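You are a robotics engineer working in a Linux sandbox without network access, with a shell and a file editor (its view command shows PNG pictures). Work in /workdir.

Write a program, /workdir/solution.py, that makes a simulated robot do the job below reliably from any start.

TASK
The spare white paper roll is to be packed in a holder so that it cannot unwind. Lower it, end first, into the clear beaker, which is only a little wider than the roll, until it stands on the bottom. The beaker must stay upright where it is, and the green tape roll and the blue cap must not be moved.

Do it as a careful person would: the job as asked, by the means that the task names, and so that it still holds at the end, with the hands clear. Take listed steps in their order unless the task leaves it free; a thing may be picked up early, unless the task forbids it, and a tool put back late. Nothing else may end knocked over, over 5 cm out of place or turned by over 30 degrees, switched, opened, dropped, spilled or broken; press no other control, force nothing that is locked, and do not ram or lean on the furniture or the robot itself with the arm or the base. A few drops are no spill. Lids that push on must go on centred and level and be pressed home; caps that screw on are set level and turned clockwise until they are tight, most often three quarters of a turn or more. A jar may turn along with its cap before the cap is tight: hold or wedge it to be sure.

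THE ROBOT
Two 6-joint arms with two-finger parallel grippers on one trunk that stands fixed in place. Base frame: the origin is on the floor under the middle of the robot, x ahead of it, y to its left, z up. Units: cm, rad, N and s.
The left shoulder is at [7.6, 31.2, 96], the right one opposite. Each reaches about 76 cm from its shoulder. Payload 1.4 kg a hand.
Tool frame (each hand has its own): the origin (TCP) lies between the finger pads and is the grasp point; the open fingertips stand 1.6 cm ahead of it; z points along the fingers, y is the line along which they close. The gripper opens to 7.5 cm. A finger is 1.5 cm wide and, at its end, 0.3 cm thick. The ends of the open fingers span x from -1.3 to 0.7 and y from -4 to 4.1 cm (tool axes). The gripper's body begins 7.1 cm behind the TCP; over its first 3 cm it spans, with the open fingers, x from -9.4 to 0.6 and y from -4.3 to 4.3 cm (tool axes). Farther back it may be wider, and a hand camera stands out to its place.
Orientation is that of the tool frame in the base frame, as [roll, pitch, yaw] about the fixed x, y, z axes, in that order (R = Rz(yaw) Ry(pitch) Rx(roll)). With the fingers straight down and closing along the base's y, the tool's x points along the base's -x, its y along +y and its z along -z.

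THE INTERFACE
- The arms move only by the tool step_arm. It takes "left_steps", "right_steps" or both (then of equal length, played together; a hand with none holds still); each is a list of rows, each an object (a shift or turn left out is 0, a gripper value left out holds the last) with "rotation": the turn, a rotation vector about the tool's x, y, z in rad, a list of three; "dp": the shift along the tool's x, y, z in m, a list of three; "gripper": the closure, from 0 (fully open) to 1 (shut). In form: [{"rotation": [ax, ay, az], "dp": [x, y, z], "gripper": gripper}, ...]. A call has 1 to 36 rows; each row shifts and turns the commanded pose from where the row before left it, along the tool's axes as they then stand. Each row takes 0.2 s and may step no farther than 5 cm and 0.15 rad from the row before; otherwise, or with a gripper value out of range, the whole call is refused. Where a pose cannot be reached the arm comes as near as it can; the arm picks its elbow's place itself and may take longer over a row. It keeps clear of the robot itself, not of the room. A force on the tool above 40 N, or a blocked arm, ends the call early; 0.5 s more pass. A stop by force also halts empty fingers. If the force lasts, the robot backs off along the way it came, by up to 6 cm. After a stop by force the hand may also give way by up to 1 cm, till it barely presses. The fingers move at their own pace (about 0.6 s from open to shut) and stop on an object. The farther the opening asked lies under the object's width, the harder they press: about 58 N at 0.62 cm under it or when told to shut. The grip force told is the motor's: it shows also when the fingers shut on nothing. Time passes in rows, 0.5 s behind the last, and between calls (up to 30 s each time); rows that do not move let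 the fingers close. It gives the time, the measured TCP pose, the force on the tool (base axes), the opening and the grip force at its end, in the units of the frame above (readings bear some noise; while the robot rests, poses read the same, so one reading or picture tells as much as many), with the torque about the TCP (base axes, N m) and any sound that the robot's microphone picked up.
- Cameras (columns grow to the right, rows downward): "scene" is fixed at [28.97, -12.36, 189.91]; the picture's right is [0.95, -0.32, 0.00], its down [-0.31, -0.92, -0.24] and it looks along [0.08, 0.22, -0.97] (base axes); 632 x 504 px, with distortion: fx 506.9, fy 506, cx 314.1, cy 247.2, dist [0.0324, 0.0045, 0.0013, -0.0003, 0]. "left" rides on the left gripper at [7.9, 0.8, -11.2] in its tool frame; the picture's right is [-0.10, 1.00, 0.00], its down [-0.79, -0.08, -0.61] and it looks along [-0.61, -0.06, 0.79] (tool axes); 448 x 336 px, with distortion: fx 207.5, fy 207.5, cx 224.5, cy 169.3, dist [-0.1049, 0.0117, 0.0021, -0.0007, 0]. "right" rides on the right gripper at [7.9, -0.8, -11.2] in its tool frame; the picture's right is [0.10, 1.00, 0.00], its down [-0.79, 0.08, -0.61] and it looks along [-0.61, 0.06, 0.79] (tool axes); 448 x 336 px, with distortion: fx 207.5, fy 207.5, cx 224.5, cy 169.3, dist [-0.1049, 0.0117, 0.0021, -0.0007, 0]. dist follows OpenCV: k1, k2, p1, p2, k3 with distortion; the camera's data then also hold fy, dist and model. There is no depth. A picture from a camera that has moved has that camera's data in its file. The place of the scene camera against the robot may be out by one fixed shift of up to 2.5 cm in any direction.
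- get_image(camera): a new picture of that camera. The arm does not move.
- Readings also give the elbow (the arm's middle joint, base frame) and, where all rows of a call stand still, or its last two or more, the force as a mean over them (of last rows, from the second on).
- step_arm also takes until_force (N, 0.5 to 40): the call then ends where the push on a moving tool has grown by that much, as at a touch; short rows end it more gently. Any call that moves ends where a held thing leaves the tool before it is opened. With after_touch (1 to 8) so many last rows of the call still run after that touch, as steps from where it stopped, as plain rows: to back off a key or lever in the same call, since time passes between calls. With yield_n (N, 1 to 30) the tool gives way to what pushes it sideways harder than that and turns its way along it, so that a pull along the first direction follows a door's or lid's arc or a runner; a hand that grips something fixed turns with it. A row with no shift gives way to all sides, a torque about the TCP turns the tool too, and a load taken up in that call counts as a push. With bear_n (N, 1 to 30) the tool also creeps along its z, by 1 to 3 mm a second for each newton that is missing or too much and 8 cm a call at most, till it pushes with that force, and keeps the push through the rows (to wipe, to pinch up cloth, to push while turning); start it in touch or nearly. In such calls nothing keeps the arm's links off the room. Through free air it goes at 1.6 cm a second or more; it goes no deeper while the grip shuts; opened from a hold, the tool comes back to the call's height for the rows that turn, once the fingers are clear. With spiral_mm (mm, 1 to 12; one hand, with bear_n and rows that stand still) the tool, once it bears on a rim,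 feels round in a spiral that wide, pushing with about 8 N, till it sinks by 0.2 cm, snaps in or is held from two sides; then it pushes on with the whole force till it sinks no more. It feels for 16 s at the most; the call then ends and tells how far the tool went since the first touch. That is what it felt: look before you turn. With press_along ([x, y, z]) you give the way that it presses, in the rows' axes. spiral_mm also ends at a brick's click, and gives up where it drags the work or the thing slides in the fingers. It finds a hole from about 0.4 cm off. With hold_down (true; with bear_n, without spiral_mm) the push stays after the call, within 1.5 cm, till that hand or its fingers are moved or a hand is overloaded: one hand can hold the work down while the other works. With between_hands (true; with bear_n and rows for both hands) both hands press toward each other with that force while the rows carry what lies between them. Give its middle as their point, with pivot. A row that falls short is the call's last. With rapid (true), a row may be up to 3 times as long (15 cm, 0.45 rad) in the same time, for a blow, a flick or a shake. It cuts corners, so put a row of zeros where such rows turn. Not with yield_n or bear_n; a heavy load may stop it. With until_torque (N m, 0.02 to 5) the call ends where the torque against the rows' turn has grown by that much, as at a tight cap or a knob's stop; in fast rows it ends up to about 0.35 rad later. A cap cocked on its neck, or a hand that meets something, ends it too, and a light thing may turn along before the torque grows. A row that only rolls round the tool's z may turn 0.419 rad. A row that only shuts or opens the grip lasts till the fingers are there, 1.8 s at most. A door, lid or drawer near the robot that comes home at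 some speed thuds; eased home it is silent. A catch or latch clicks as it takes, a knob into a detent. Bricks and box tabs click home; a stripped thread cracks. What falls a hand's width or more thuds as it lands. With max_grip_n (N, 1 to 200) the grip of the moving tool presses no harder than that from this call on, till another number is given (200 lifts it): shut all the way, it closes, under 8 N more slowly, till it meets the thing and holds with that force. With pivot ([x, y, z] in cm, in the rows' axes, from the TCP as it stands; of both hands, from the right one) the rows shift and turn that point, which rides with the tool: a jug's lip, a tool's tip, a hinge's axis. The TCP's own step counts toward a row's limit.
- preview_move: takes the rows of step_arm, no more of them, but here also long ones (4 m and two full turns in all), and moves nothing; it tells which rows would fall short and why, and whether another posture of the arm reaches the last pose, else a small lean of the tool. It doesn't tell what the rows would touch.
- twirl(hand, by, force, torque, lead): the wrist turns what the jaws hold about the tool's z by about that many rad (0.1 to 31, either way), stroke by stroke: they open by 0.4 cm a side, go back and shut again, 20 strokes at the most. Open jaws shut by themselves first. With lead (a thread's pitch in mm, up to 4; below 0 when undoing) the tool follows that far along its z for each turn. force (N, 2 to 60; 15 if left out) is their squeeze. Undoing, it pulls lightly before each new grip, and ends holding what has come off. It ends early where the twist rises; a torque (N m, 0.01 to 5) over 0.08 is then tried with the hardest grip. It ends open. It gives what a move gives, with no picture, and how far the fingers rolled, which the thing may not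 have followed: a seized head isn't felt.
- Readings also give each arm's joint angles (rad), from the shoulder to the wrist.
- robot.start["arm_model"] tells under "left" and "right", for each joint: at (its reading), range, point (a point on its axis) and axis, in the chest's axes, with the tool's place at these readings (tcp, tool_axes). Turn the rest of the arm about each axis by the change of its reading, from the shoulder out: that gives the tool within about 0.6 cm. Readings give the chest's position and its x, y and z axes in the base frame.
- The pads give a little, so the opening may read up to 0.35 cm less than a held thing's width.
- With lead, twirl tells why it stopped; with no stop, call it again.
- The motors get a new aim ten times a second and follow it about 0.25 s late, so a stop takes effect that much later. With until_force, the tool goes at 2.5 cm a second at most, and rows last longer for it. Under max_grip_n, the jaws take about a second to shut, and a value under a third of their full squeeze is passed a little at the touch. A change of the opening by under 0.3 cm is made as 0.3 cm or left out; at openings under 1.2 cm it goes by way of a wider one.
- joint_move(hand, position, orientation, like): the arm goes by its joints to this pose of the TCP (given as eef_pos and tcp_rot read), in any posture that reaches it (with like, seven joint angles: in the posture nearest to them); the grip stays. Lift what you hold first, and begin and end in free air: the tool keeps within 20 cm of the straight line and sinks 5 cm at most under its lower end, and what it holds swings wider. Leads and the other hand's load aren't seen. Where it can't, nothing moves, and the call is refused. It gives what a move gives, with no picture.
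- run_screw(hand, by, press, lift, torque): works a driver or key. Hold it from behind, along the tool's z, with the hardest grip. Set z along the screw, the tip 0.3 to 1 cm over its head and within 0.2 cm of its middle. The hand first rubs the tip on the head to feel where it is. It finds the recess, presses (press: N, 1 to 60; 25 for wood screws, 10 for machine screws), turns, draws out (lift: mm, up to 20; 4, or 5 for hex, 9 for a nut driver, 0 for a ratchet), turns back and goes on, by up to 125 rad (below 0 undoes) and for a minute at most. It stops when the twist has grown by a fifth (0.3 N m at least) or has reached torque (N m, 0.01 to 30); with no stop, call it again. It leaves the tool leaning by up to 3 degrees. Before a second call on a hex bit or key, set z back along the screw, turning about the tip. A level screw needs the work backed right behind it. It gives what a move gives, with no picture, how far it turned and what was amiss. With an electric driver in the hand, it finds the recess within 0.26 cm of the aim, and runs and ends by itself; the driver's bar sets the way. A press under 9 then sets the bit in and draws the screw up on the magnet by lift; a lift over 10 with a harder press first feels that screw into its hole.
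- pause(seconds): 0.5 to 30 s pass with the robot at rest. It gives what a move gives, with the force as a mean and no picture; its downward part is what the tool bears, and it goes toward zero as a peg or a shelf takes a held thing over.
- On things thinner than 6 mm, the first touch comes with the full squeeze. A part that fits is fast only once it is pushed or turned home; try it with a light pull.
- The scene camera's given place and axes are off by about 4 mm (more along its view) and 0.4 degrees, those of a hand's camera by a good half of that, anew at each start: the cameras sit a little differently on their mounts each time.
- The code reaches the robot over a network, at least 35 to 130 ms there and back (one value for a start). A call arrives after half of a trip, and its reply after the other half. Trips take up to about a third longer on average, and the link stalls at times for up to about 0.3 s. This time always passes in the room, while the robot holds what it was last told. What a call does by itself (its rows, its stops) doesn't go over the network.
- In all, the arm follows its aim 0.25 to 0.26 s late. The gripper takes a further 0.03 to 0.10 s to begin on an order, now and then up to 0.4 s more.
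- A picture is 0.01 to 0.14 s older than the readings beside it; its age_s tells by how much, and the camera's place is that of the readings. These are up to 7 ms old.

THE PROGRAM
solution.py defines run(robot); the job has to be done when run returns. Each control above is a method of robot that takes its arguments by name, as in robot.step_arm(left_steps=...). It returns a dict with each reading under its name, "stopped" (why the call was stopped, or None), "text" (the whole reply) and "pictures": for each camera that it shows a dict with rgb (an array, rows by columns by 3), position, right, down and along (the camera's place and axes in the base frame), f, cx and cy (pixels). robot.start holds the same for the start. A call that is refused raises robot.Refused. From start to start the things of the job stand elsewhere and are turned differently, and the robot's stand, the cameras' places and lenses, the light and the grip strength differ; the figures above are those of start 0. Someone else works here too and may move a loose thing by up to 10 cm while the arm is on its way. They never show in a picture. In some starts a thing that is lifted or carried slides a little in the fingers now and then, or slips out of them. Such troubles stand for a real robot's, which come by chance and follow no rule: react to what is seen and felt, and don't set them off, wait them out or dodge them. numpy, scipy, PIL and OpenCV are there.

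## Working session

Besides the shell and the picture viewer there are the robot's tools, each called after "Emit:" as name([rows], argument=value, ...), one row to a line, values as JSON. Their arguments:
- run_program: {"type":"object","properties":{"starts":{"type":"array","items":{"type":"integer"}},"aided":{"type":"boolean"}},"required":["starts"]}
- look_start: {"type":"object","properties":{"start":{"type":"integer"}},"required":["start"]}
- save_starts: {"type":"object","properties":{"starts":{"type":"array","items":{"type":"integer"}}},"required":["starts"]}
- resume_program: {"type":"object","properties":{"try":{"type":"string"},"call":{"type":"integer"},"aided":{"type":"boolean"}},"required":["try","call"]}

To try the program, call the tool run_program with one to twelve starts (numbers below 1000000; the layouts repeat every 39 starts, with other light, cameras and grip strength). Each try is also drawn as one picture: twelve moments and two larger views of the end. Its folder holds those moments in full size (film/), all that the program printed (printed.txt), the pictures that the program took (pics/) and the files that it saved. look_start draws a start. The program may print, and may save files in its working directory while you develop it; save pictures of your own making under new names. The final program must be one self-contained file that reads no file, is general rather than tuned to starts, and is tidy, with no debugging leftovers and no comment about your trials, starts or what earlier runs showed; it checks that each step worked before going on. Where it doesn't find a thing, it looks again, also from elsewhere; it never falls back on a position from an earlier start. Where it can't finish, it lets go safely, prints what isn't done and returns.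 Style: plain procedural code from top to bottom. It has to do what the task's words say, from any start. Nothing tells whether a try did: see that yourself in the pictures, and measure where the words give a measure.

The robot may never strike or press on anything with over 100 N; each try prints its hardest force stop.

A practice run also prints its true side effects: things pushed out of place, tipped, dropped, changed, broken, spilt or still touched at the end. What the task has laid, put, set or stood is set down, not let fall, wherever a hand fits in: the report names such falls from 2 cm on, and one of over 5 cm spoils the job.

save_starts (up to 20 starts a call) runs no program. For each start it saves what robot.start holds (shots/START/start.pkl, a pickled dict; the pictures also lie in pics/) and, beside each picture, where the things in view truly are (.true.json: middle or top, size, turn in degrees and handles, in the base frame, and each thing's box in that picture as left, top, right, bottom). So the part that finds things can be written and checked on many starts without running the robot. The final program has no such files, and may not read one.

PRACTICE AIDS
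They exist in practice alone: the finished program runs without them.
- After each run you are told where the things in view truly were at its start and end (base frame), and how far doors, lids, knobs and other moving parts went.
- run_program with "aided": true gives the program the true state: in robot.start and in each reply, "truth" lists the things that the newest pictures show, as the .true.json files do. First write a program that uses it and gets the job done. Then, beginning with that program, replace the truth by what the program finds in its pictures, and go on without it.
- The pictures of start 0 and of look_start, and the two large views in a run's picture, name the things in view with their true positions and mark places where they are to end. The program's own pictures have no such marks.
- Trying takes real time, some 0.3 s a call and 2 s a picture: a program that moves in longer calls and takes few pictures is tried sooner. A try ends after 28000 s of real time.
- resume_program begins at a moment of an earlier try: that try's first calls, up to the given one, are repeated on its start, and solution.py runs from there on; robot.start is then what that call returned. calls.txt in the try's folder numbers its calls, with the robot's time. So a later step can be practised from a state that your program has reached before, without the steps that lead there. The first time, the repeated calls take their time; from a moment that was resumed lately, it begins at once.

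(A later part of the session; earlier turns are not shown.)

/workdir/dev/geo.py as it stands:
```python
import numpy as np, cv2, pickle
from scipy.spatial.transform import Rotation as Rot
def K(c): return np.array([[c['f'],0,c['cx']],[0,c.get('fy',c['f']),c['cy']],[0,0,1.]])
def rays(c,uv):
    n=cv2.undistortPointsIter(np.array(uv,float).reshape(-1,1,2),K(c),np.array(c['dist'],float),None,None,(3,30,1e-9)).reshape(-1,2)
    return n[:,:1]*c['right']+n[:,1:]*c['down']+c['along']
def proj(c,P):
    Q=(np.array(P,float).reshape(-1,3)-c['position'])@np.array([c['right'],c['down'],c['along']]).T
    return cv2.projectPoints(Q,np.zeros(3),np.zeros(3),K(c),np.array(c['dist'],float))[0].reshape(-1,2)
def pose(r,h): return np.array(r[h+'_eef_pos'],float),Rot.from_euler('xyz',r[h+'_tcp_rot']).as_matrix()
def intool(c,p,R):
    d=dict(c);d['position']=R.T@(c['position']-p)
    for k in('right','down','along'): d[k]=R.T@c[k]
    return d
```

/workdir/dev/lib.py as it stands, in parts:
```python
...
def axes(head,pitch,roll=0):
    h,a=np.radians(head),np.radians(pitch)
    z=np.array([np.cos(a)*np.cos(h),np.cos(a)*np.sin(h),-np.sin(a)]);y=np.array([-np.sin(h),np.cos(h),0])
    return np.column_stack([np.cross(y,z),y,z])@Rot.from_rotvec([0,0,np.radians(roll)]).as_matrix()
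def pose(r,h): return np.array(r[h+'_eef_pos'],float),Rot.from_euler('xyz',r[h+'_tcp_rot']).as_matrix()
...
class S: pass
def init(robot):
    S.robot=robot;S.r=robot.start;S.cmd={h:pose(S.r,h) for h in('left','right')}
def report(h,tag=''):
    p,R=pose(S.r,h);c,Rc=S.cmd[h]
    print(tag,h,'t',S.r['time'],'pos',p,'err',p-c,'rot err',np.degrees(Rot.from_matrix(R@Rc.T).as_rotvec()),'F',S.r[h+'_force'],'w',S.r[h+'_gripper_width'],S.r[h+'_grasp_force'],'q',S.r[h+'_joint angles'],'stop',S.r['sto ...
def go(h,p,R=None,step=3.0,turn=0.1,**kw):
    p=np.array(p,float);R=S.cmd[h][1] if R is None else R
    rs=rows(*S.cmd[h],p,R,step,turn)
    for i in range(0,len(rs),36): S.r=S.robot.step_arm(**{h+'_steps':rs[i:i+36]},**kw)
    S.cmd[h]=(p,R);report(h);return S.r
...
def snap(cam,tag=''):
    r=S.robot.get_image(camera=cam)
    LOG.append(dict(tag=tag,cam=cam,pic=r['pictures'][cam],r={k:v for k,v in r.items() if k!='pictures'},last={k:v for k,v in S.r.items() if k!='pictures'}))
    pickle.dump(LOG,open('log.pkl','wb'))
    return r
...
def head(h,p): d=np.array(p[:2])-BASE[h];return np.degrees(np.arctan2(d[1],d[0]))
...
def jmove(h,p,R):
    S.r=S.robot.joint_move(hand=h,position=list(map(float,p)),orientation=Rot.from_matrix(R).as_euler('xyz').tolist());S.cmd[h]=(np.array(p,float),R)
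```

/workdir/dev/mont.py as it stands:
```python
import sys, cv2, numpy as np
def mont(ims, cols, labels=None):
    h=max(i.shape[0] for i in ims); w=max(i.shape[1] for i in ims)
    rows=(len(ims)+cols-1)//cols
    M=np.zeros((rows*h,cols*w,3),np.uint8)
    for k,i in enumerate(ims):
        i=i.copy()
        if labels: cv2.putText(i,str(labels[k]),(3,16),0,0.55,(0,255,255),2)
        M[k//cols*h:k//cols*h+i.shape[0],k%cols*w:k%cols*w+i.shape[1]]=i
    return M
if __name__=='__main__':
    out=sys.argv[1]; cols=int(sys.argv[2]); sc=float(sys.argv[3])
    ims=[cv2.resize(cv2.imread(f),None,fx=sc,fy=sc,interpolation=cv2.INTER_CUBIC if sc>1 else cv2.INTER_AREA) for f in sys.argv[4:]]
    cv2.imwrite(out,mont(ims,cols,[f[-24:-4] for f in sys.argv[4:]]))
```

```bash
cd /workdir; cat > dev/e4.py <<'E'
def run(robot):
    init(robot);h='left';J=[0,1,3,4,5,6]
    p,R=pose(S.r,h);go(h,[p[0],p[1],102],R)
    P=np.array([58,10,110.]);R=axes(head(h,P),25);go(h,P,R)
    up=(R.T@[0,0,.04])
    for n in (1,2,12):
        out=[]
        for i in range(10):
            S.r=robot.step_arm(left_steps=[{'dp':(up/n).tolist()}]*n+[{}]+[{'dp':(-up/n).tolist()}]*n)
            out.append(pose(S.r,h)[0]-P)
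        print(n);print(np.array(out).T)
    out=[]
    for i in range(8):
        jmove(h,P+[0,0,4],R);t=S.r['time'];jmove(h,P,R);out.append(pose(S.r,h)[0]-P)
    print('jm',S.r['time']-t);print(np.array(out).T)
    out=[]
    for i in range(16):
        jmove(h,P+[0,0,-.2*i-.2],R);out.append(pose(S.r,h)[0]-P-[0,0,-.2*i-.2])
    print('jm small');print(np.array(out).T)
    jmove(h,P+[0,0,4],R);jmove(h,P,R);out=[]
    for i in range(16):
        S.r=robot.step_arm(left_steps=[{'dp':(-up/20).tolist()}]);out.append(pose(S.r,h)[0]-P-[0,0,-.2*i-.2])
    print('step small');print(np.array(out).T)
    jmove(h,P+[0,0,4],R);jmove(h,P,R);out=[]
    for i in range(16):
        S.r=robot.step_arm(left_steps=[{'dp':(-up/80).tolist()}]*4+[{}]*2);out.append(pose(S.r,h)[0]-P-[0,0,-.2*i-.2])
    print('step small x4 + rest');print(np.array(out).T)
    out=[]
    for i in range(10):
        S.r=robot.pause(seconds=1);out.append(pose(S.r,h)[0]-P)
    print('pause');print(np.array(out).T)
E
cat dev/lib.py dev/e4.py > solution.py
cat > dev/ho.py <<'E'
import numpy as np
from scipy.spatial.transform import Rotation as Rot
np.set_printoptions(precision=2,suppress=True,linewidth=160)
LO=np.array([-1.5,-1.536,.24,-1.536,-1.536,-2.059]);HI=np.array([1.5,2.059,3.054,1.536,1.536,2.059])
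def ik(side,p,R):
    w=p-4.4*R[:,0]-16.63*R[:,2]-[6,30*side,96]
    q1=np.arctan2(w[1],w[0]);A=Rot.from_rotvec([0,0,-q1]).as_matrix()@R
    pit=np.arctan2(-A[2,2],A[0,2]);q5=np.arcsin(A[1,2])
    down=np.array([-np.sin(pit),0,-np.cos(pit)])
    q6=np.arctan2(-down@A[:,1],down@A[:,0])
    r=np.hypot(w[0],w[1])-2-7.4*np.cos(pit);z=w[2]+7.4*np.sin(pit)
    c=(r*r+z*z-26.4**2-25.22**2)/(2*26.4*25.22)
    b=np.arccos(np.clip(c,-1,1))
    q2=np.arctan2(r,z)-np.arctan2(25.22*np.sin(b),26.4+25.22*np.cos(b));q3=b+.2402
    return np.array([q1,q2,q3,pit+np.pi/2-q2-q3,q5,q6])
def frame(axis,y,pitch):
    a=np.radians(pitch);f=np.cross(axis,y)
    return np.column_stack([np.cos(a)*axis-np.sin(a)*f,y,np.sin(a)*axis+np.cos(a)*f])
if __name__=='__main__':
  res=[]
  for x in (40,45,50):
   for y in (-6,0,6):
    for z in (110,115,120):
     for tau in (0,15,30,45,60):
      for ang in range(-60,41,10):
        T=Rot.from_rotvec([0,np.radians(tau),0]).as_matrix()
        ax=T@[np.cos(np.radians(ang)),np.sin(np.radians(ang)),0];n=T@[0,0,1.]
        H=np.array([x,y,z],float);m=9;qs=[]
        for b in (35,70):
            R=frame(ax,-n,b);q=ik(1,H-2*ax,R);m=min(m,(q-LO).min(),(HI-q).min());qs.append(q)
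        for a in (0,35):
            R=frame(-ax,-n,a)
            for back in (0,7):
                q=ik(-1,H+2.5*ax-back*R[:,2],R);m=min(m,(q-LO).min(),(HI-q).min());qs.append(q)
        res.append((m,x,y,z,tau,ang,qs))
  res.sort(key=lambda r:-r[0])
  for tau in (0,15,30,45,60):
    for r in [r for r in res if r[4]==tau][:4]: print(np.round(r[0],2),r[1:6])
  print(np.array(res[0][6]))
E
python3 dev/ho.py
```

```text
-1.51 (40, -6, 120, 0, 40)
-1.52 (40, -6, 120, 0, 30)
-1.52 (40, -6, 120, 0, -60)
-1.52 (45, -6, 120, 0, 40)
-1.39 (40, -6, 120, 15, -60)
-1.4 (40, 0, 120, 15, -60)
-1.4 (45, -6, 120, 15, -60)
-1.41 (40, 6, 120, 15, -60)
-1.27 (40, -6, 120, 30, -60)
-1.27 (45, -6, 120, 30, -60)
-1.27 (40, 0, 120, 30, -60)
-1.28 (40, 6, 120, 30, -60)
-1.14 (50, -6, 120, 45, -60)
-1.14 (45, -6, 120, 45, -60)
-1.14 (40, -6, 120, 45, -60)
-1.15 (40, 0, 120, 45, -60)
-1.0 (50, -6, 120, 60, -60)
-1.01 (45, -6, 120, 60, -60)
-1.01 (50, 0, 120, 60, -60)
-1.02 (50, 6, 120, 60, -60)
[[-0.68  0.72  0.24  1.71  0.25 -2.16]
 [-0.48  0.75  0.24  1.38 -0.4  -2.02]
 [ 0.46  1.53  0.24 -2.45 -0.26  1.16]
 [ 0.49  1.61  0.24 -2.54 -0.24  1.14]
 [ 0.29  1.53  0.24 -2.25  0.23  1.31]
 [ 0.27  1.63  0.24 -2.36  0.22  1.33]]
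```

Emit:
run_program(starts=[3])

```text
start 3: the program ran to its end; ended at 179 s after 110 calls; force stops 0; side effects: none; picture: runs/006_start3/film.png
truly, at the start (base frame, cm): paper roll middle [50.7, 15.8, 92.8], turned -145.0 degrees; lab beaker middle [69.4, 3.3, 94.7], turned 62.0 degrees; insulating tape middle [73.8, 31.9, 90.9], turned 117.0 degrees; cap middle [58.0, 31.8, 91.3], turned -90.0 degrees; blue crate middle [55.5, -48.5, 95.2], turned -90.0 degrees
truly, at the end (base frame, cm): paper roll middle [50.7, 15.8, 92.8], turned -145.0 degrees; lab beaker middle [69.4, 3.3, 94.7], turned 62.0 degrees; insulating tape middle [73.8, 31.9, 90.9], turned 117.0 degrees; cap middle [58.0, 31.8, 91.3], turned -90.0 degrees; blue crate middle [55.5, -48.5, 95.2], turned -90.0 degrees
 left t 0.8 pos [ 23.86  46.37 102.16] err [0.15 0.05 0.16] rot err [-0.11  0.11 -0.11] F [4.3, 3.1, 2.6] w 7.49 0.0 q [-0.628, 0.023, 0.0, 1.639, 1.477, 1.58, -0.627] stop None
 left t 4.8 pos [ 57.78  10.21 110.06] err [-0.22  0.21  0.06] rot err [-0.06  0.42 -0.01] F [-7.2, 3.3, -5.4] w 7.49 0.0 q [0.363, 0.332, 0.0, 1.344, 0.339, 1.567, 0.002] stop None
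1
[[-0.12 -0.07 -0.1   0.09 -0.01  0.08  0.17  0.46  0.22  0.25]
 [ 0.12  0.07  0.07  0.16  0.05  0.29  0.11 -0.1  -0.03 -0.15]
 [-0.93 -0.92 -1.08 -0.77 -0.92 -0.69 -1.07 -0.3  -0.75 -0.37]]
2
[[ 0.19  0.14  0.21  0.16  0.33  0.36  0.25  0.27  0.32  0.5 ]
 [ 0.08  0.09  0.09  0.13  0.03  0.07  0.12  0.06 -0.17 -0.08]
 [-0.81 -0.98 -0.98 -0.88 -0.38 -1.02 -0.97 -0.94 -0.84 -1.09]]
12
[[ 0.19  0.18  0.17  0.12  0.08  0.14  0.16  0.1   0.11  0.2 ]
 [ 0.    0.05 -0.01 -0.04  0.03 -0.03 -0.05  0.12  0.08 -0.02]
 [-0.64 -0.67 -0.67 -0.73 -0.68 -0.72 -0.83 -0.77 -0.6  -0.74]]
jm 1.0
[[ 0.2   0.2   0.2   0.17  0.28  0.14  0.14  0.17]
 [-0.02 -0.09 -0.06 -0.05 -0.05 -0.1  -0.03 -0.05]
 [-0.87 -0.95 -1.01 -0.96 -1.07 -0.82 -0.99 -0.92]]
jm small
[[ 0.2   0.1   0.12  0.11  0.1   0.1   0.14  0.11  0.12  0.09  0.13  0.11  0.08  0.08  0.1   0.09]
 [-0.03 -0.01 -0.03 -0.01 -0.09 -0.04  0.01 -0.07 -0.01 -0.05 -0.03 -0.03  0.   -0.03 -0.02 -0.04]
 [-0.76 -0.65 -0.57 -0.7  -0.61 -0.52 -0.56 -0.52 -0.54 -0.53 -0.58 -0.57 -0.62 -0.5  -0.47 -0.48]]
step small
[[ 0.11  0.11  0.12  0.06  0.04  0.04  0.07  0.06  0.1   0.07  0.12  0.07  0.07  0.08  0.09  0.06]
 [-0.06 -0.06 -0.06 -0.04 -0.04 -0.07 -0.08 -0.16 -0.05 -0.06 -0.03  0.   -0.02  0.02  0.04  0.01]
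 [-0.61 -0.45 -0.51 -0.46 -0.54 -0.53 -0.51 -0.5  -0.55 -0.52 -0.45 -0.59 -0.63 -0.67 -0.52 -0.53]]
step small x4 + rest
[[ 0.13  0.08  0.11  0.11  0.1   0.05  0.06  0.04 -0.05  0.   -0.08 -0.07 -0.09 -0.07 -0.03 -0.05]
 [-0.04 -0.05 -0.03  0.   -0.01 -0.04 -0.06 -0.07 -0.06  0.02  0.07  0.08  0.04  0.01  0.07  0.08]
 [-0.7  -0.66 -0.64 -0.66 -0.63 -0.68 -0.64 -0.64 -0.74 -0.72 -0.68 -0.68 -0.82 -0.71 -0.52 -0.59]]
pause
[[-0.05 -0.05 -0.05 -0.06 -0.06 -0.06 -0.06 -0.07 -0.07 -0.07]
 [ 0.08  0.08  0.08  0.09  0.09  0.09  0.09  0.09  0.09  0.1 ]
 [-3.8  -3.8  -3.8  -3.8  -3.8  -3.81 -3.81 -3.81 -3.81 -3.81]]
```

```bash
cd /workdir; sed -i 's/frame(ax,-n,b)/frame(ax,n,b)/; s/frame(-ax,-n,a)/frame(-ax,n,a)/; s/range(-60,41,10)/range(-60,41,5)/; s/for x in (40,45,50)/for x in (40,45,50,55)/' dev/ho.py; python3 dev/ho.py
```

```text
0.18 (40, 6, 110, 0, -35)
0.18 (40, 6, 115, 0, -35)
0.18 (40, 6, 120, 0, -35)
0.17 (40, -6, 110, 0, -50)
0.18 (40, 6, 110, 15, -35)
0.18 (40, 6, 115, 15, -35)
0.18 (40, 6, 120, 15, -35)
0.17 (40, -6, 110, 15, -50)
0.19 (45, -6, 115, 30, -50)
0.19 (45, -6, 120, 30, -50)
0.18 (40, -6, 120, 30, -55)
0.18 (40, -6, 110, 30, -50)
0.2 (55, -6, 115, 45, -50)
0.2 (50, -6, 115, 45, -50)
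0.2 (50, -6, 120, 45, -50)
0.2 (45, -6, 115, 45, -50)
0.19 (50, -6, 115, 60, -50)
0.17 (45, -6, 115, 60, -50)
0.17 (55, -6, 110, 60, -50)
0.13 (40, -6, 115, 60, -50)
[[-0.34  0.83  1.13 -1.26 -1.33 -0.05]
 [-0.46  0.5   1.06  0.38 -0.83  1.09]
 [ 0.18  0.46  1.12  0.69  0.56  1.72]
 [ 0.09  0.32  1.14  0.84  0.63  1.65]
 [ 0.1   0.7   1.04  0.42  1.23  1.78]
 [-0.04  0.73  0.87  0.87  1.33  1.45]]
```

```bash
cd /workdir; python3 - <<'E'
import cv2,sys
sys.path.insert(0,'dev')
from mont import mont
fs=['004_start27/pics/%s_left'%n for n in('079','083','088','093','095','099','104','110')]+['003_start14/pics/039_right']
ims=[cv2.resize(cv2.imread('runs/%s.png'%f)[0:170,140:300],None,fx=4,fy=4,interpolation=cv2.INTER_CUBIC)[::-1,::-1] for f in fs]
cv2.imwrite('dev/m.png',mont(ims,3,[f[-9:] for f in fs]))
E
```

```text
(no output)
```

View /workdir/dev/m.png

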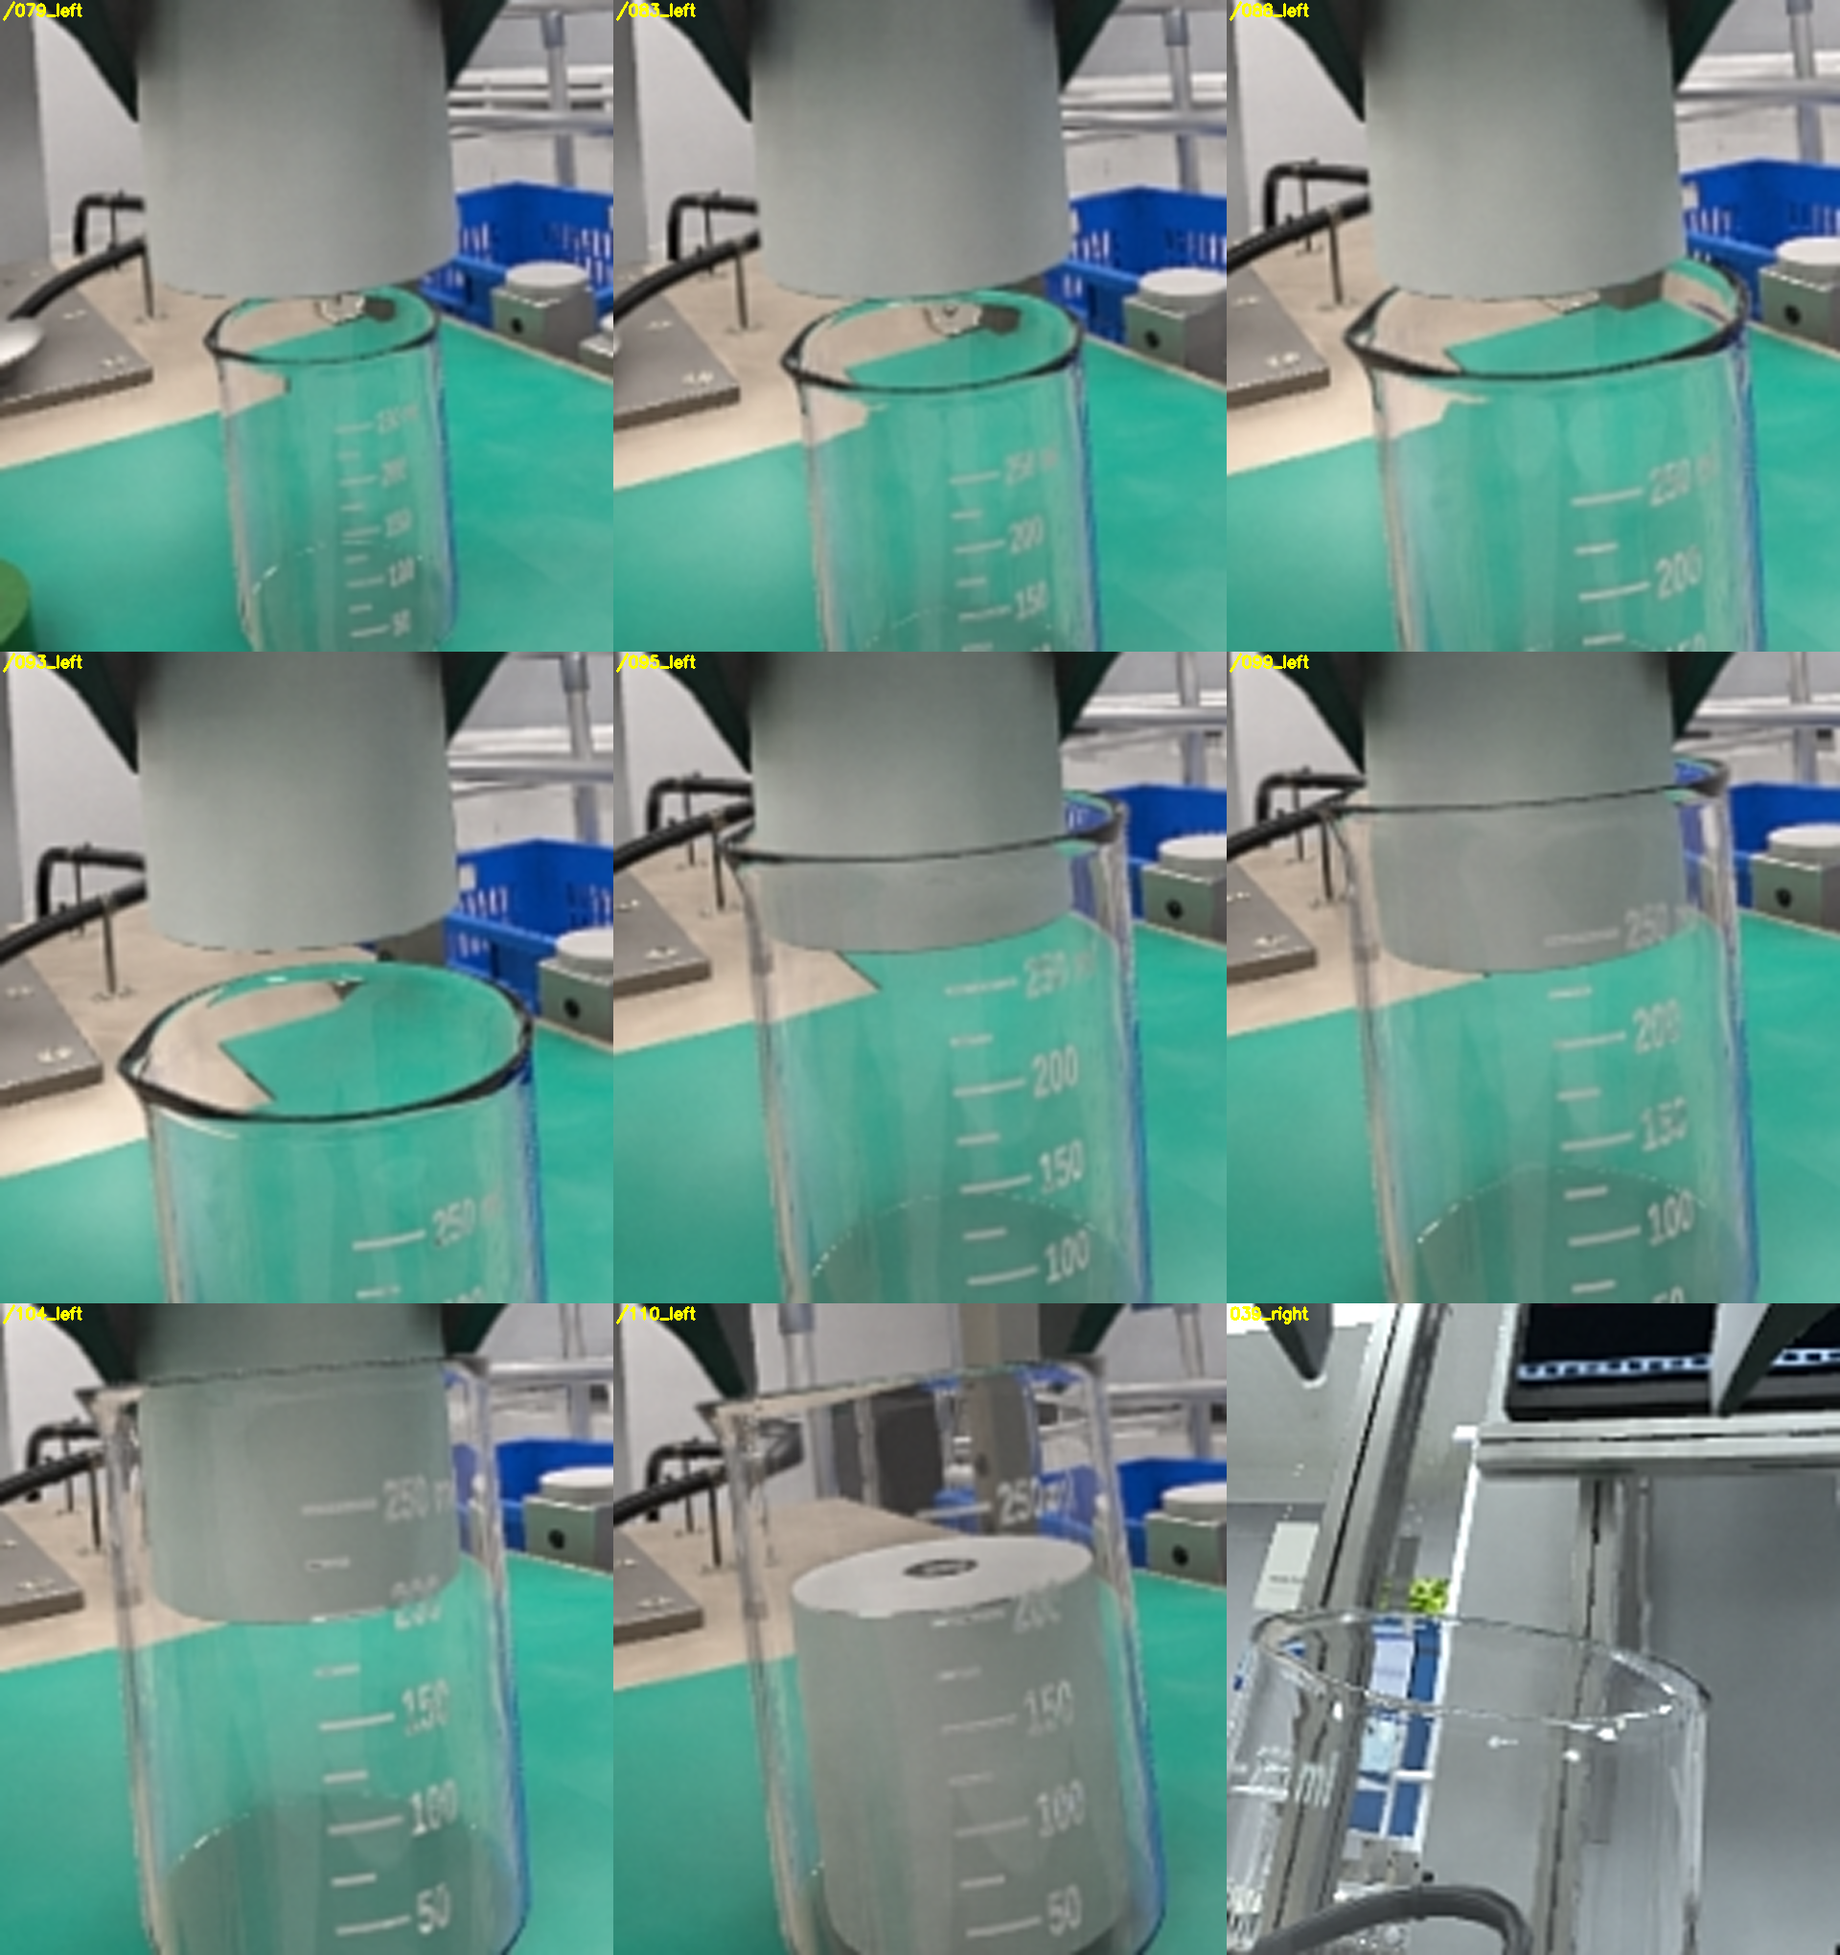

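```bash
cd /workdir; cat > dev/f2.py <<'E'
import sys;sys.path.insert(0,'dev')
from geo import *
from mont import mont
np.set_printoptions(precision=2,suppress=True,linewidth=160)
def ortho(c,f,u,v,s=40):
    U,V=np.meshgrid(np.arange(u[0],u[1],1/s),np.arange(v[0],v[1],1/s))
    uv=proj(c,f(U.ravel(),V.ravel())).reshape(*U.shape,2).astype(np.float32)
    return cv2.remap(c['rgb'][...,::-1],uv[...,0],uv[...,1],cv2.INTER_CUBIC)
def grid(im,u,v,s):
    im=(255*(im/255.)**0.6).astype(np.uint8)
    for a in range(int(u[0]),int(u[1])+1):
        x=int((a-u[0])*s);cv2.line(im,(x,0),(x,9999),(0,0,255) if a==0 else (0,160,160),1);cv2.putText(im,str(a),(x+2,12),0,.45,(0,255,255),1)
    for a in range(int(v[0]),int(v[1])+1):
        x=int((a-v[0])*s);cv2.line(im,(0,x),(9999,x),(0,0,255) if a==0 else (0,160,160),1);cv2.putText(im,str(a),(2,x+12),0,.45,(0,255,255),1)
    return im
out=[]
for h in('left','right'):
    P=[];A=[];B=[]
    for i in range(39):
        s=pickle.load(open(f'shots/{i}/start.pkl','rb'));c=intool(s['pictures'][h],*pose(s,h));P.append(np.r_[c['position'],c['along'],c['f'],c['cx'],c['cy'],c['dist'][0],s[h+'_gripper_width']])
        A.append(ortho(c,lambda u,v:np.c_[0.45-0.14*v,u,v],(-7,7),(-7,3),64))
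    P=np.array(P);print(h,P.mean(0),P.std(0))
    out.append(grid(np.median(A,0),(-7,7),(-7,3),64));out.append(grid(np.mean(A,0),(-7,7),(-7,3),64))
cv2.imwrite('dev/m.png',mont(out,2))
E
python3 dev/f2.py
```

```text
left [  7.93   0.82 -11.11  -0.61  -0.06   0.79 207.5  224.5  169.3   -0.1    7.5 ] [0.09 0.1  0.02 0.   0.   0.   0.   0.   0.   0.   0.01]
right [  7.96  -0.78 -11.09  -0.61   0.06   0.79 207.5  224.5  169.3   -0.1    7.5 ] [0.03 0.03 0.02 0.   0.   0.   0.   0.   0.   0.   0.01]
```

View /workdir/dev/m.png

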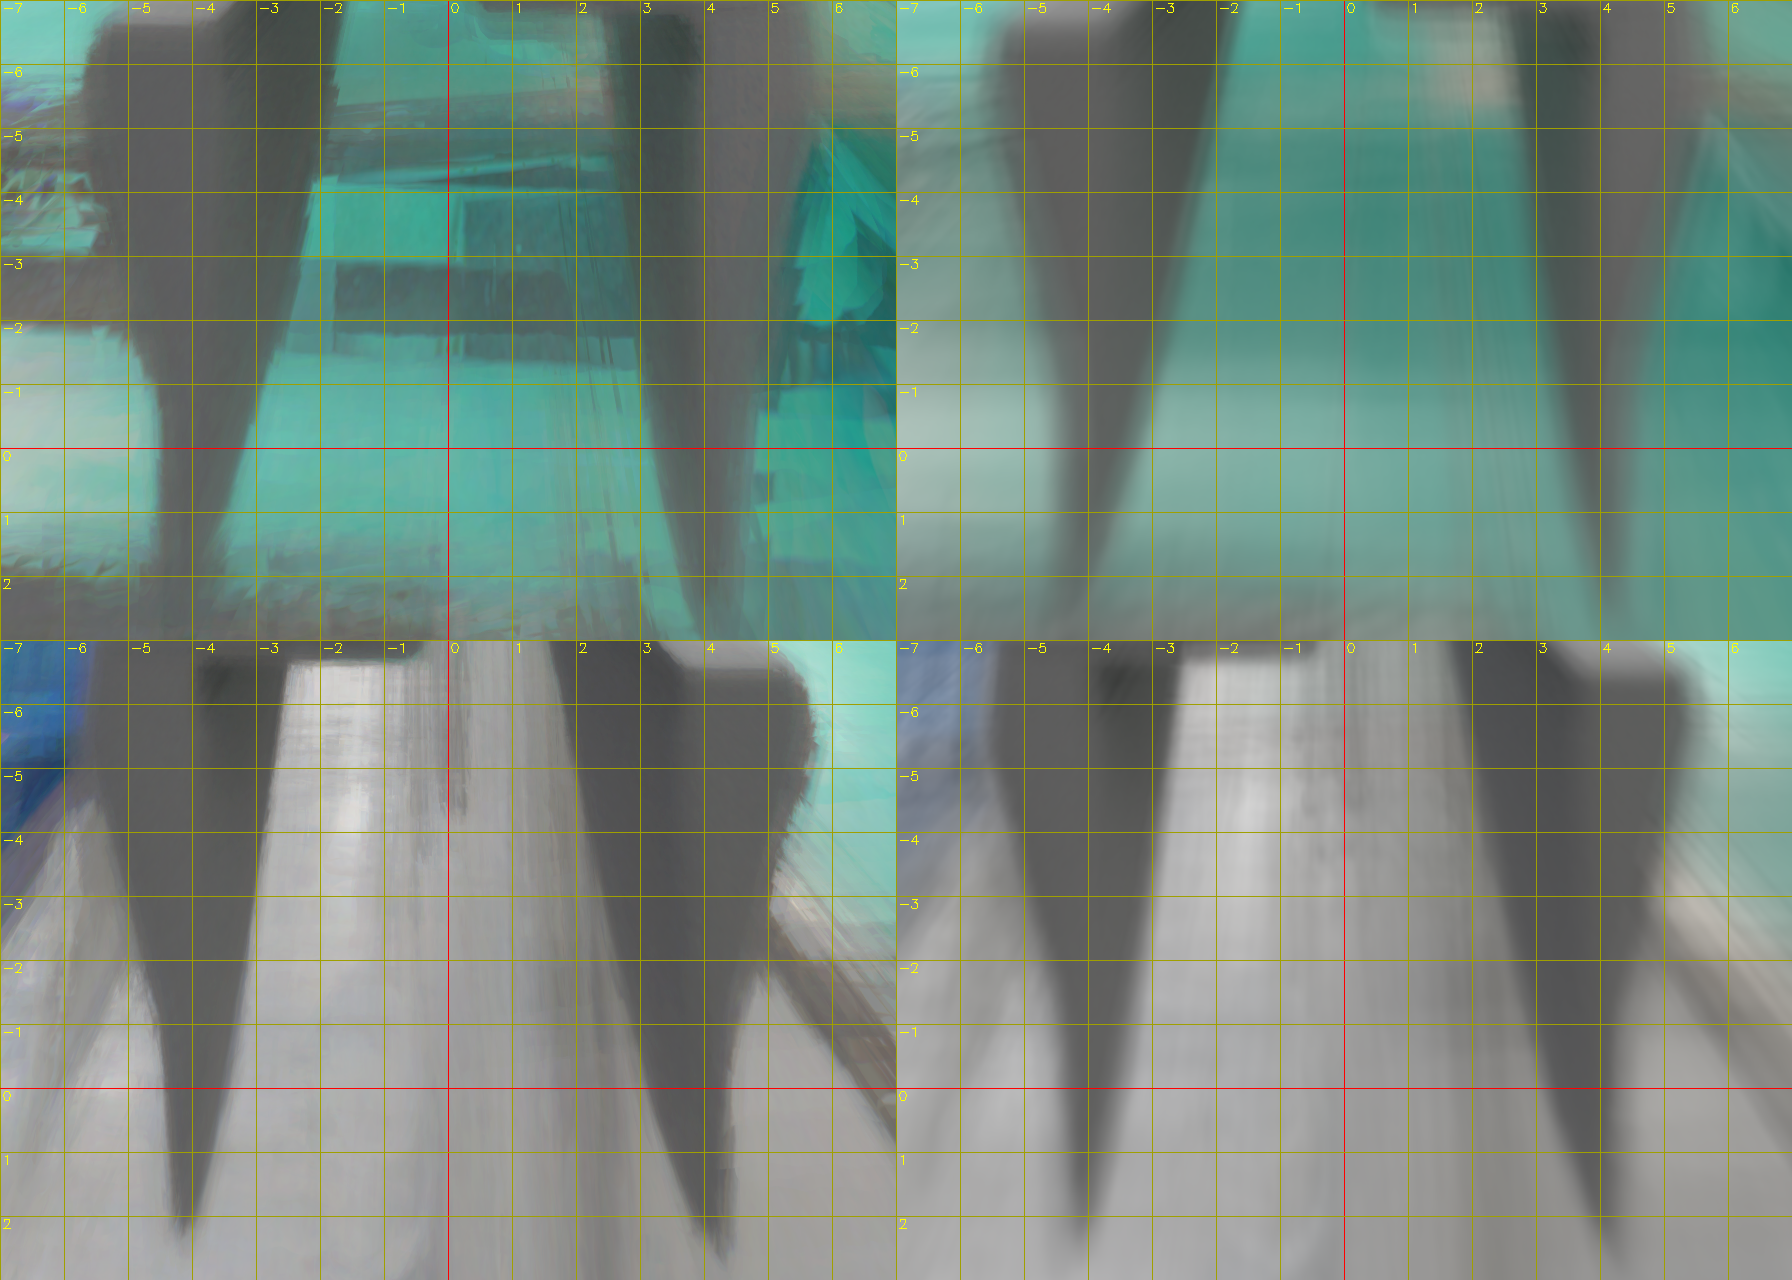

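```bash
cd /workdir; cat > dev/vis.py <<'E'
import cv2
import numpy as np
from scipy.spatial.transform import Rotation

BENCH_Z = 90.0
ROLL_R, ROLL_H, CORE_R = 2.75, 5.7, 0.65
RIM_R, WALL_R, BEAKER_H, FLOOR_H = 3.42, 3.45, 9.5, 0.4
UP = np.array([0.0, 0.0, 1.0])
BLURS = (2.2, 1.2, 0.6)

def unit(v):
    return v / np.linalg.norm(v, axis=-1, keepdims=True)

def make_view(picture, position=None, axes=None):
    rgb = picture["rgb"].astype(np.float32)
    given = np.array([picture["right"], picture["down"], picture["along"]], float)
    return {"images": {b: cv2.GaussianBlur(rgb, (0, 0), b) for b in BLURS},
            "position": np.array(picture["position"], float) if position is None else position,
            "axes": given if axes is None else axes,
            "f": np.array([picture["f"], picture.get("fy", picture["f"])]),
            "c": np.array([picture["cx"], picture["cy"]]),
            "dist": np.array(picture.get("dist", np.zeros(5)), float)}

def project(view, points):
    p = ((points - view["position"]) @ view["axes"].T).astype(np.float32)
    depth = np.maximum(p[..., 2], 0.1)
    x, y = np.clip(p[..., 0] / depth, -3, 3), np.clip(p[..., 1] / depth, -3, 3)
    k1, k2, p1, p2, k3 = view["dist"].tolist()
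    r2 = x * x + y * y
    k = 1 + r2 * (k1 + r2 * (k2 + r2 * k3))
    u = x * k + 2 * p1 * x * y + p2 * (r2 + 2 * x * x)
    v = y * k + p1 * (r2 + 2 * y * y) + 2 * p2 * x * y
    return (np.stack([u, v], -1) * view["f"] + view["c"]).astype(np.float32)

def colours(view, blur, pixels):
    return cv2.remap(view["images"][blur], pixels, None, cv2.INTER_LINEAR, borderMode=cv2.BORDER_REPLICATE)

def across(view, blur, line, reach):
    """colours on, and to either side of, each piece of the polylines (n, m, 3)"""
    px = project(view, line)
    mid, along = (px[:, 1:] + px[:, :-1]) / 2, px[:, 1:] - px[:, :-1]
    normal = along[..., ::-1] * np.float32([1, -1]) / (np.linalg.norm(along, axis=-1, keepdims=True) + 1e-6)
    height, width = view["images"][blur].shape[:2]
    seen = (mid > 1).all(-1) & (mid < [width - 2, height - 2]).all(-1)
    return [colours(view, blur, mid + np.float32(k * reach) * normal) for k in (-1, 0, 1)], seen

def strength(d):
    return np.log1p(np.maximum(d, 0) / 8)

def dist(a, b):
    return np.sqrt(((a - b) ** 2).mean(-1))

def edge(view, blur, line):
    (a, _, b), seen = across(view, blur, line, blur + 0.3)
    return strength(dist(a, b)) * seen

def ring_frame(view, centre, axis):
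    to_cam = view["position"] - centre
    rise = (to_cam * axis).sum(-1, keepdims=True)
    flat = to_cam - rise * axis + 1e-6
    near = unit(flat)
    return near, np.cross(axis, near), rise, np.linalg.norm(flat, axis=-1, keepdims=True)

def ring(centre, near, side, radius, angles):
    return centre[:, None] + np.asarray(radius)[..., None] * (np.cos(angles)[..., None] * near[:, None] + np.sin(angles)[..., None] * side[:, None])

def roll_lines(view, centre, axis):
    near, side, rise, away = ring_frame(view, centre, axis)
    flip = np.where(rise < 0, -1, 1)
    axis, rise = axis * flip, rise * flip
    half = np.arccos(np.minimum(ROLL_R / away, 0.999))
    t = np.linspace(-1, 1, 17)
    top, foot = centre + axis * ROLL_H / 2, centre - axis * ROLL_H / 2
    top_near, foot_near = ring(top, near, side, ROLL_R, half * t), ring(foot, near, side, ROLL_R, half * t)
    top_far = ring(top, near, side, ROLL_R, np.pi + (np.pi - half) * t)
    s = np.linspace(0, 1, 17)[:, None]
    sides = [top_near[:, k, None] * s + foot_near[:, k, None] * (1 - s) for k in (0, -1)]
    facing = (rise - ROLL_H / 2) / np.hypot(rise - ROLL_H / 2, away)
    return top, top_near, top_far, foot_near, sides, facing[:, 0], near, side

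def roll_score(view, blur, centre, axis):
    top, top_near, top_far, foot_near, sides, facing, near, side = roll_lines(view, centre, axis)
    face = np.clip(facing / 0.1, 0, 1)
    wall = np.clip((1 - facing ** 2) / 0.3, 0.1, 1)
    e = lambda line: edge(view, blur, line).mean(1)
    outline = (e(top_near) + face * e(top_far) + e(foot_near) + wall * (e(sides[0]) + e(sides[1]))) / (2 + face + 2 * wall)
    # the wall is plain and pale
    s = np.linspace(0.15, 0.85, 5)[:, None, None]
    grid = top_near[:, None, 3:-3:2] * s + foot_near[:, None, 3:-3:2] * (1 - s)
    c = colours(view, blur, project(view, grid.reshape(len(centre), -1, 3))).reshape(*grid.shape)
    rough = strength(dist(c[:, 1:], c[:, :-1]) - 4).mean((1, 2))
    tint = (1 - c.min(-1) / (c.max(-1) + 10)).mean((1, 2))
    # the face is white round a dark core
    angles = np.linspace(0, 2 * np.pi, 10, endpoint=False)[None]
    paper = colours(view, blur, project(view, ring(top, near, side, 1.8, angles))).min(-1)
    core = colours(view, blur, project(view, top[:, None])).mean((1, 2))
    hole = np.clip(1 - core / (paper.min(1) + 10), 0, 0.6)
    return outline - 0.6 * wall * rough - 2 * wall * np.maximum(tint - 0.3, 0) + 1.5 * np.clip(facing / 0.4, 0, 1) * hole

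def best_fit(score, spread, tries=4000):
    rng = np.random.default_rng(0)
    spread = np.array(spread, float)
    x = rng.uniform(-1, 1, (tries, len(spread))) * spread
    cost = lambda x: 0.05 * ((x / spread) ** 2).sum(1) + (np.abs(x) > 1.3 * spread).any(1)
    for blur, size, rounds in zip(BLURS, (200, 120, 60), (12, 18, 25)):
        s = np.concatenate([score(blur, part) for part in np.array_split(x, len(x) // 2000 + 1)]) - cost(x)
        keep = np.argsort(-s)[:size]
        x, s = x[keep], s[keep]
        for _ in range(rounds):
            lead = np.argsort(-s)[rng.integers(size // 3, size=size)]
            a, b = rng.integers(size, size=(2, size))
            trial = x + rng.uniform(0, 0.8, (size, 1)) * (x[lead] - x) + rng.uniform(0.1, 0.7, (size, 1)) * (x[a] - x[b])
            trial += rng.normal(0, 0.004 * blur, x.shape) * spread
            t = score(blur, trial) - cost(trial)
            x[t > s], s[t > s] = trial[t > s], t[t > s]
    return x[s.argmax()], s.max()

def fit_pose(score, view, centre, axis, shift, lean, tries=4000):
    u = unit(np.cross(axis, view["axes"][0]+.01)); tilts = np.array([u, np.cross(axis, u)])
    pose = lambda x: (centre + x[:, :3], unit(axis + x[:, 3:] @ tilts))
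    x, s = best_fit(lambda blur, x: score(view, blur, *pose(x)), [*np.broadcast_to(shift, 3), lean, lean], tries)
    c, a = pose(x[None])
    return c[0], a[0], s

def rim_lines(view, centre, axis):
    near, side, rise, away = ring_frame(view, centre, axis)
    rim = ring(centre, near, side, RIM_R, np.linspace(-np.pi, np.pi, 49)[None])
    half = np.arccos(np.minimum(WALL_R / away, 0.999))
    ends = ring(centre, near, side, WALL_R, half * [-1, 1])
    down = np.linspace(0.8, 8.5, 17)[:, None] * axis[:, None]
    return rim, [ends[:, k, None] - down for k in (0, 1)], (rise / np.hypot(rise, away))[:, 0]

def beaker_score(view, blur, centre, axis):
    rim, sides, facing = rim_lines(view, centre, axis)
    (a, m, b), seen = across(view, blur, rim, 1.2 + 1.3 * blur)
    dark = np.minimum(a.mean(-1), b.mean(-1)) - m.mean(-1)
    line = (strength(dark) + 0.5 * strength(np.minimum(dist(a, m), dist(b, m)))) * seen
    wall = np.clip((0.7 - facing ** 2) / 0.4, 0, 1)
    return line.mean(1) + 0.25 * wall * sum(edge(view, blur, s).mean(1) for s in sides)

def scan(score, view, z, step):
    x, y = np.meshgrid(np.arange(35, 95, step), np.arange(-40, 56, step))
    spots = np.column_stack([x.ravel(), y.ravel(), np.full(x.size, z)])
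    s = np.concatenate([score(view, BLURS[1], part, np.tile(UP, (len(part), 1))) for part in np.array_split(spots, len(spots) // 2000 + 1)])
    fits = []
    for _ in range(4):
        spot = spots[s.argmax()]
        s[np.linalg.norm(spots - spot, axis=1) < 4] = -np.inf
        fits.append(fit_pose(score, view, spot, UP, [0.8, 0.8, 0.01], 0.001, 400))
    return sorted(fits, key=lambda f: -f[2])
E
cat > dev/t_scene.py <<'E'
import sys,pickle,json,time;sys.path.insert(0,'dev')
from vis import *
np.set_printoptions(precision=2,suppress=True,linewidth=160)
for i in range(int(sys.argv[1]),39,2):
    s=pickle.load(open(f'shots/{i}/start.pkl','rb'));T=json.load(open(f'shots/{i}/pics/000_scene.true.json'))['things']
    v=make_view(s['pictures']['scene']);t0=time.time()
    r=scan(roll_score,v,92.85,.7);t1=time.time();b=scan(beaker_score,v,99.5,.4)
    y=np.radians(T[1]['yaw']);tb=np.array(T[1]['centre'][:2])+.2*np.array([np.cos(y),np.sin(y)])
    print(i,'roll err',r[0][0][:2]-T[0]['centre'][:2],np.array([f[2] for f in r]),'beaker err',b[0][0][:2]-tb,np.array([f[2] for f in b]),'%.1f %.1f'%(t1-t0,time.time()-t1),flush=True)
E
export OMP_NUM_THREADS=1 OPENBLAS_NUM_THREADS=1; python3 dev/t_scene.py 0 > /tmp/a & python3 dev/t_scene.py 1 > /tmp/b; wait; sort -n /tmp/a /tmp/b
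```

```text
0 roll err [-0.74 -0.  ] [2.82 1.61 1.32 1.06] beaker err [-0.82  0.12] [1.16 0.65 0.64 0.61] 3.8 4.0
1 roll err [-1.04  0.05] [3.06 1.77 1.68 1.19] beaker err [-1.19  0.08] [1.69 0.82 0.72 0.71] 3.8 5.3
2 roll err [-0.47  0.37] [2.95 1.11 0.92 0.91] beaker err [-0.8   0.41] [1.52 0.53 0.48 0.46] 4.8 5.8
3 roll err [-0.51 -0.44] [3.16 1.22 1.16 1.05] beaker err [-0.84 -0.39] [1.67 0.77 0.7  0.57] 4.1 4.2
4 roll err [-1.02  0.94] [3.17 1.22 1.2  1.13] beaker err [-1.03  1.11] [1.67 0.71 0.56 0.54] 5.2 4.0
5 roll err [-0.15 -0.59] [2.72 1.31 1.27 1.05] beaker err [-0.06 -0.5 ] [1.89 0.85 0.81 0.74] 3.7 4.0
6 roll err [-0.1  -0.75] [3.27 1.36 1.36 1.09] beaker err [-0.34 -0.68] [1.99 0.76 0.66 0.58] 3.6 3.6
7 roll err [-0.43 -0.38] [3.18 1.73 1.45 1.43] beaker err [-0.45  0.02] [1.7  0.69 0.59 0.57] 3.8 3.7
8 roll err [ 0.3  -0.03] [2.95 1.42 1.02 0.93] beaker err [0.37 0.18] [1.48 0.71 0.53 0.5 ] 3.5 3.4
9 roll err [-0.65  1.09] [3.11 1.26 1.1  1.1 ] beaker err [-0.96  1.14] [1.46 0.68 0.64 0.62] 3.6 3.5
10 roll err [-0.94 -0.41] [3.17 1.88 1.45 0.99] beaker err [-0.86 -0.06] [1.7  0.66 0.64 0.6 ] 3.6 3.9
11 roll err [-0.3  -0.43] [3.11 1.14 1.13 1.12] beaker err [-0.44  0.03] [1.66 0.67 0.64 0.56] 3.3 3.7
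12 roll err [-1.01 -0.58] [3.13 1.7  1.51 1.38] beaker err [-1.03 -0.43] [1.89 0.83 0.8  0.67] 3.8 3.7
13 roll err [-0.55 -1.02] [3.04 1.48 1.43 1.18] beaker err [-0.59 -0.69] [1.82 0.81 0.81 0.72] 3.7 4.0
14 roll err [-0.51 -1.63] [2.9  1.37 1.01 0.96] beaker err [-0.95 -1.45] [1.53 0.77 0.64 0.56] 3.7 3.3
15 roll err [0.75 0.63] [3.2  1.61 1.43 1.35] beaker err [0.64 0.81] [1.53 0.79 0.7  0.66] 3.7 3.7
16 roll err [-0.36 -0.12] [3.17 1.52 1.24 1.19] beaker err [-0.66  0.1 ] [1.72 0.79 0.65 0.56] 3.3 3.6
17 roll err [0.75 0.93] [2.78 1.34 1.27 0.9 ] beaker err [0.57 0.97] [1.54 0.72 0.64 0.56] 3.5 3.7
18 roll err [-0.9  -0.64] [2.85 1.57 1.23 1.14] beaker err [-0.86 -0.43] [1.56 0.87 0.82 0.7 ] 3.8 3.8
19 roll err [ 0.23 -1.15] [3.06 1.47 1.4  1.12] beaker err [ 0.18 -0.92] [1.64 0.9  0.88 0.81] 2.9 2.6
20 roll err [ 1.15 -0.29] [2.79 1.12 1.08 0.97] beaker err [ 0.66 -0.25] [1.41 0.8  0.8  0.53] 3.7 3.8
21 roll err [-0.31 -0.74] [3.16 1.26 1.14 1.05] beaker err [-0.56 -0.18] [1.73 0.66 0.65 0.55] 3.8 3.3
22 roll err [-0.38  0.68] [3.34 1.63 1.56 1.39] beaker err [-0.74  0.79] [1.6  0.82 0.58 0.53] 3.9 3.9
23 roll err [-0.67 -0.01] [3.14 1.36 1.35 1.09] beaker err [-0.57  0.22] [1.99 0.73 0.65 0.51] 3.0 3.2
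24 roll err [-0.92 -0.61] [2.97 1.08 1.04 0.92] beaker err [-0.7  -0.54] [1.63 0.79 0.67 0.65] 3.6 3.9
25 roll err [-0.24 -0.48] [2.89 1.61 1.28 1.25] beaker err [-0.05 -0.31] [1.66 0.7  0.63 0.55] 2.8 2.7
26 roll err [0.09 0.44] [3.06 1.79 1.42 1.29] beaker err [-0.07  0.56] [1.81 0.99 0.83 0.72] 3.8 3.2
27 roll err [-1.74 -0.57] [3.27 1.61 1.61 1.2 ] beaker err [-1.93 -0.13] [1.36 0.8  0.62 0.6 ] 3.3 3.9
28 roll err [0.12 0.06] [3.23 1.63 1.08 1.07] beaker err [0.22 0.61] [1.61 0.94 0.87 0.74] 2.5 2.8
29 roll err [ 0.33 -0.24] [3.16 1.78 1.69 1.63] beaker err [ 0.24 -0.15] [1.57 0.74 0.65 0.65] 3.7 3.7
30 roll err [-0.8  -0.01] [3.05 1.73 1.57 1.13] beaker err [-1.24  0.39] [2.19 0.99 0.81 0.79] 3.1 2.6
31 roll err [-1.13  0.  ] [2.98 1.34 1.34 1.04] beaker err [-1.04  0.08] [1.55 0.64 0.58 0.39] 3.1 3.2
32 roll err [-0.43  0.45] [3.07 1.01 1.   0.99] beaker err [-0.64  0.7 ] [2.61 0.7  0.66 0.6 ] 3.0 3.6
33 roll err [ 0.36 -0.86] [2.99 1.78 1.43 1.21] beaker err [ 0.21 -0.67] [1.57 0.77 0.74 0.74] 2.8 3.2
34 roll err [-0.17  0.51] [3.17 1.57 1.14 1.05] beaker err [-0.37  0.76] [1.9  0.76 0.74 0.71] 3.5 3.4
35 roll err [0.77 0.74] [2.85 1.12 1.03 0.98] beaker err [0.78 0.6 ] [2.36 0.86 0.81 0.72] 3.4 3.7
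36 roll err [-0.13 -0.2 ] [3.41 1.46 1.39 1.26] beaker err [-0.01 -0.02] [1.65 0.72 0.7  0.68] 3.3 3.2
37 roll err [ 0.59 -0.81] [3.61 1.98 1.34 1.16] beaker err [ 0.33 -0.56] [2.15 0.8  0.66 0.64] 3.4 2.8
38 roll err [0.89 0.21] [3.19 1.2  1.17 1.1 ] beaker err [0.8 0.6] [1.8  0.71 0.7  0.56] 3.3 3.3
```

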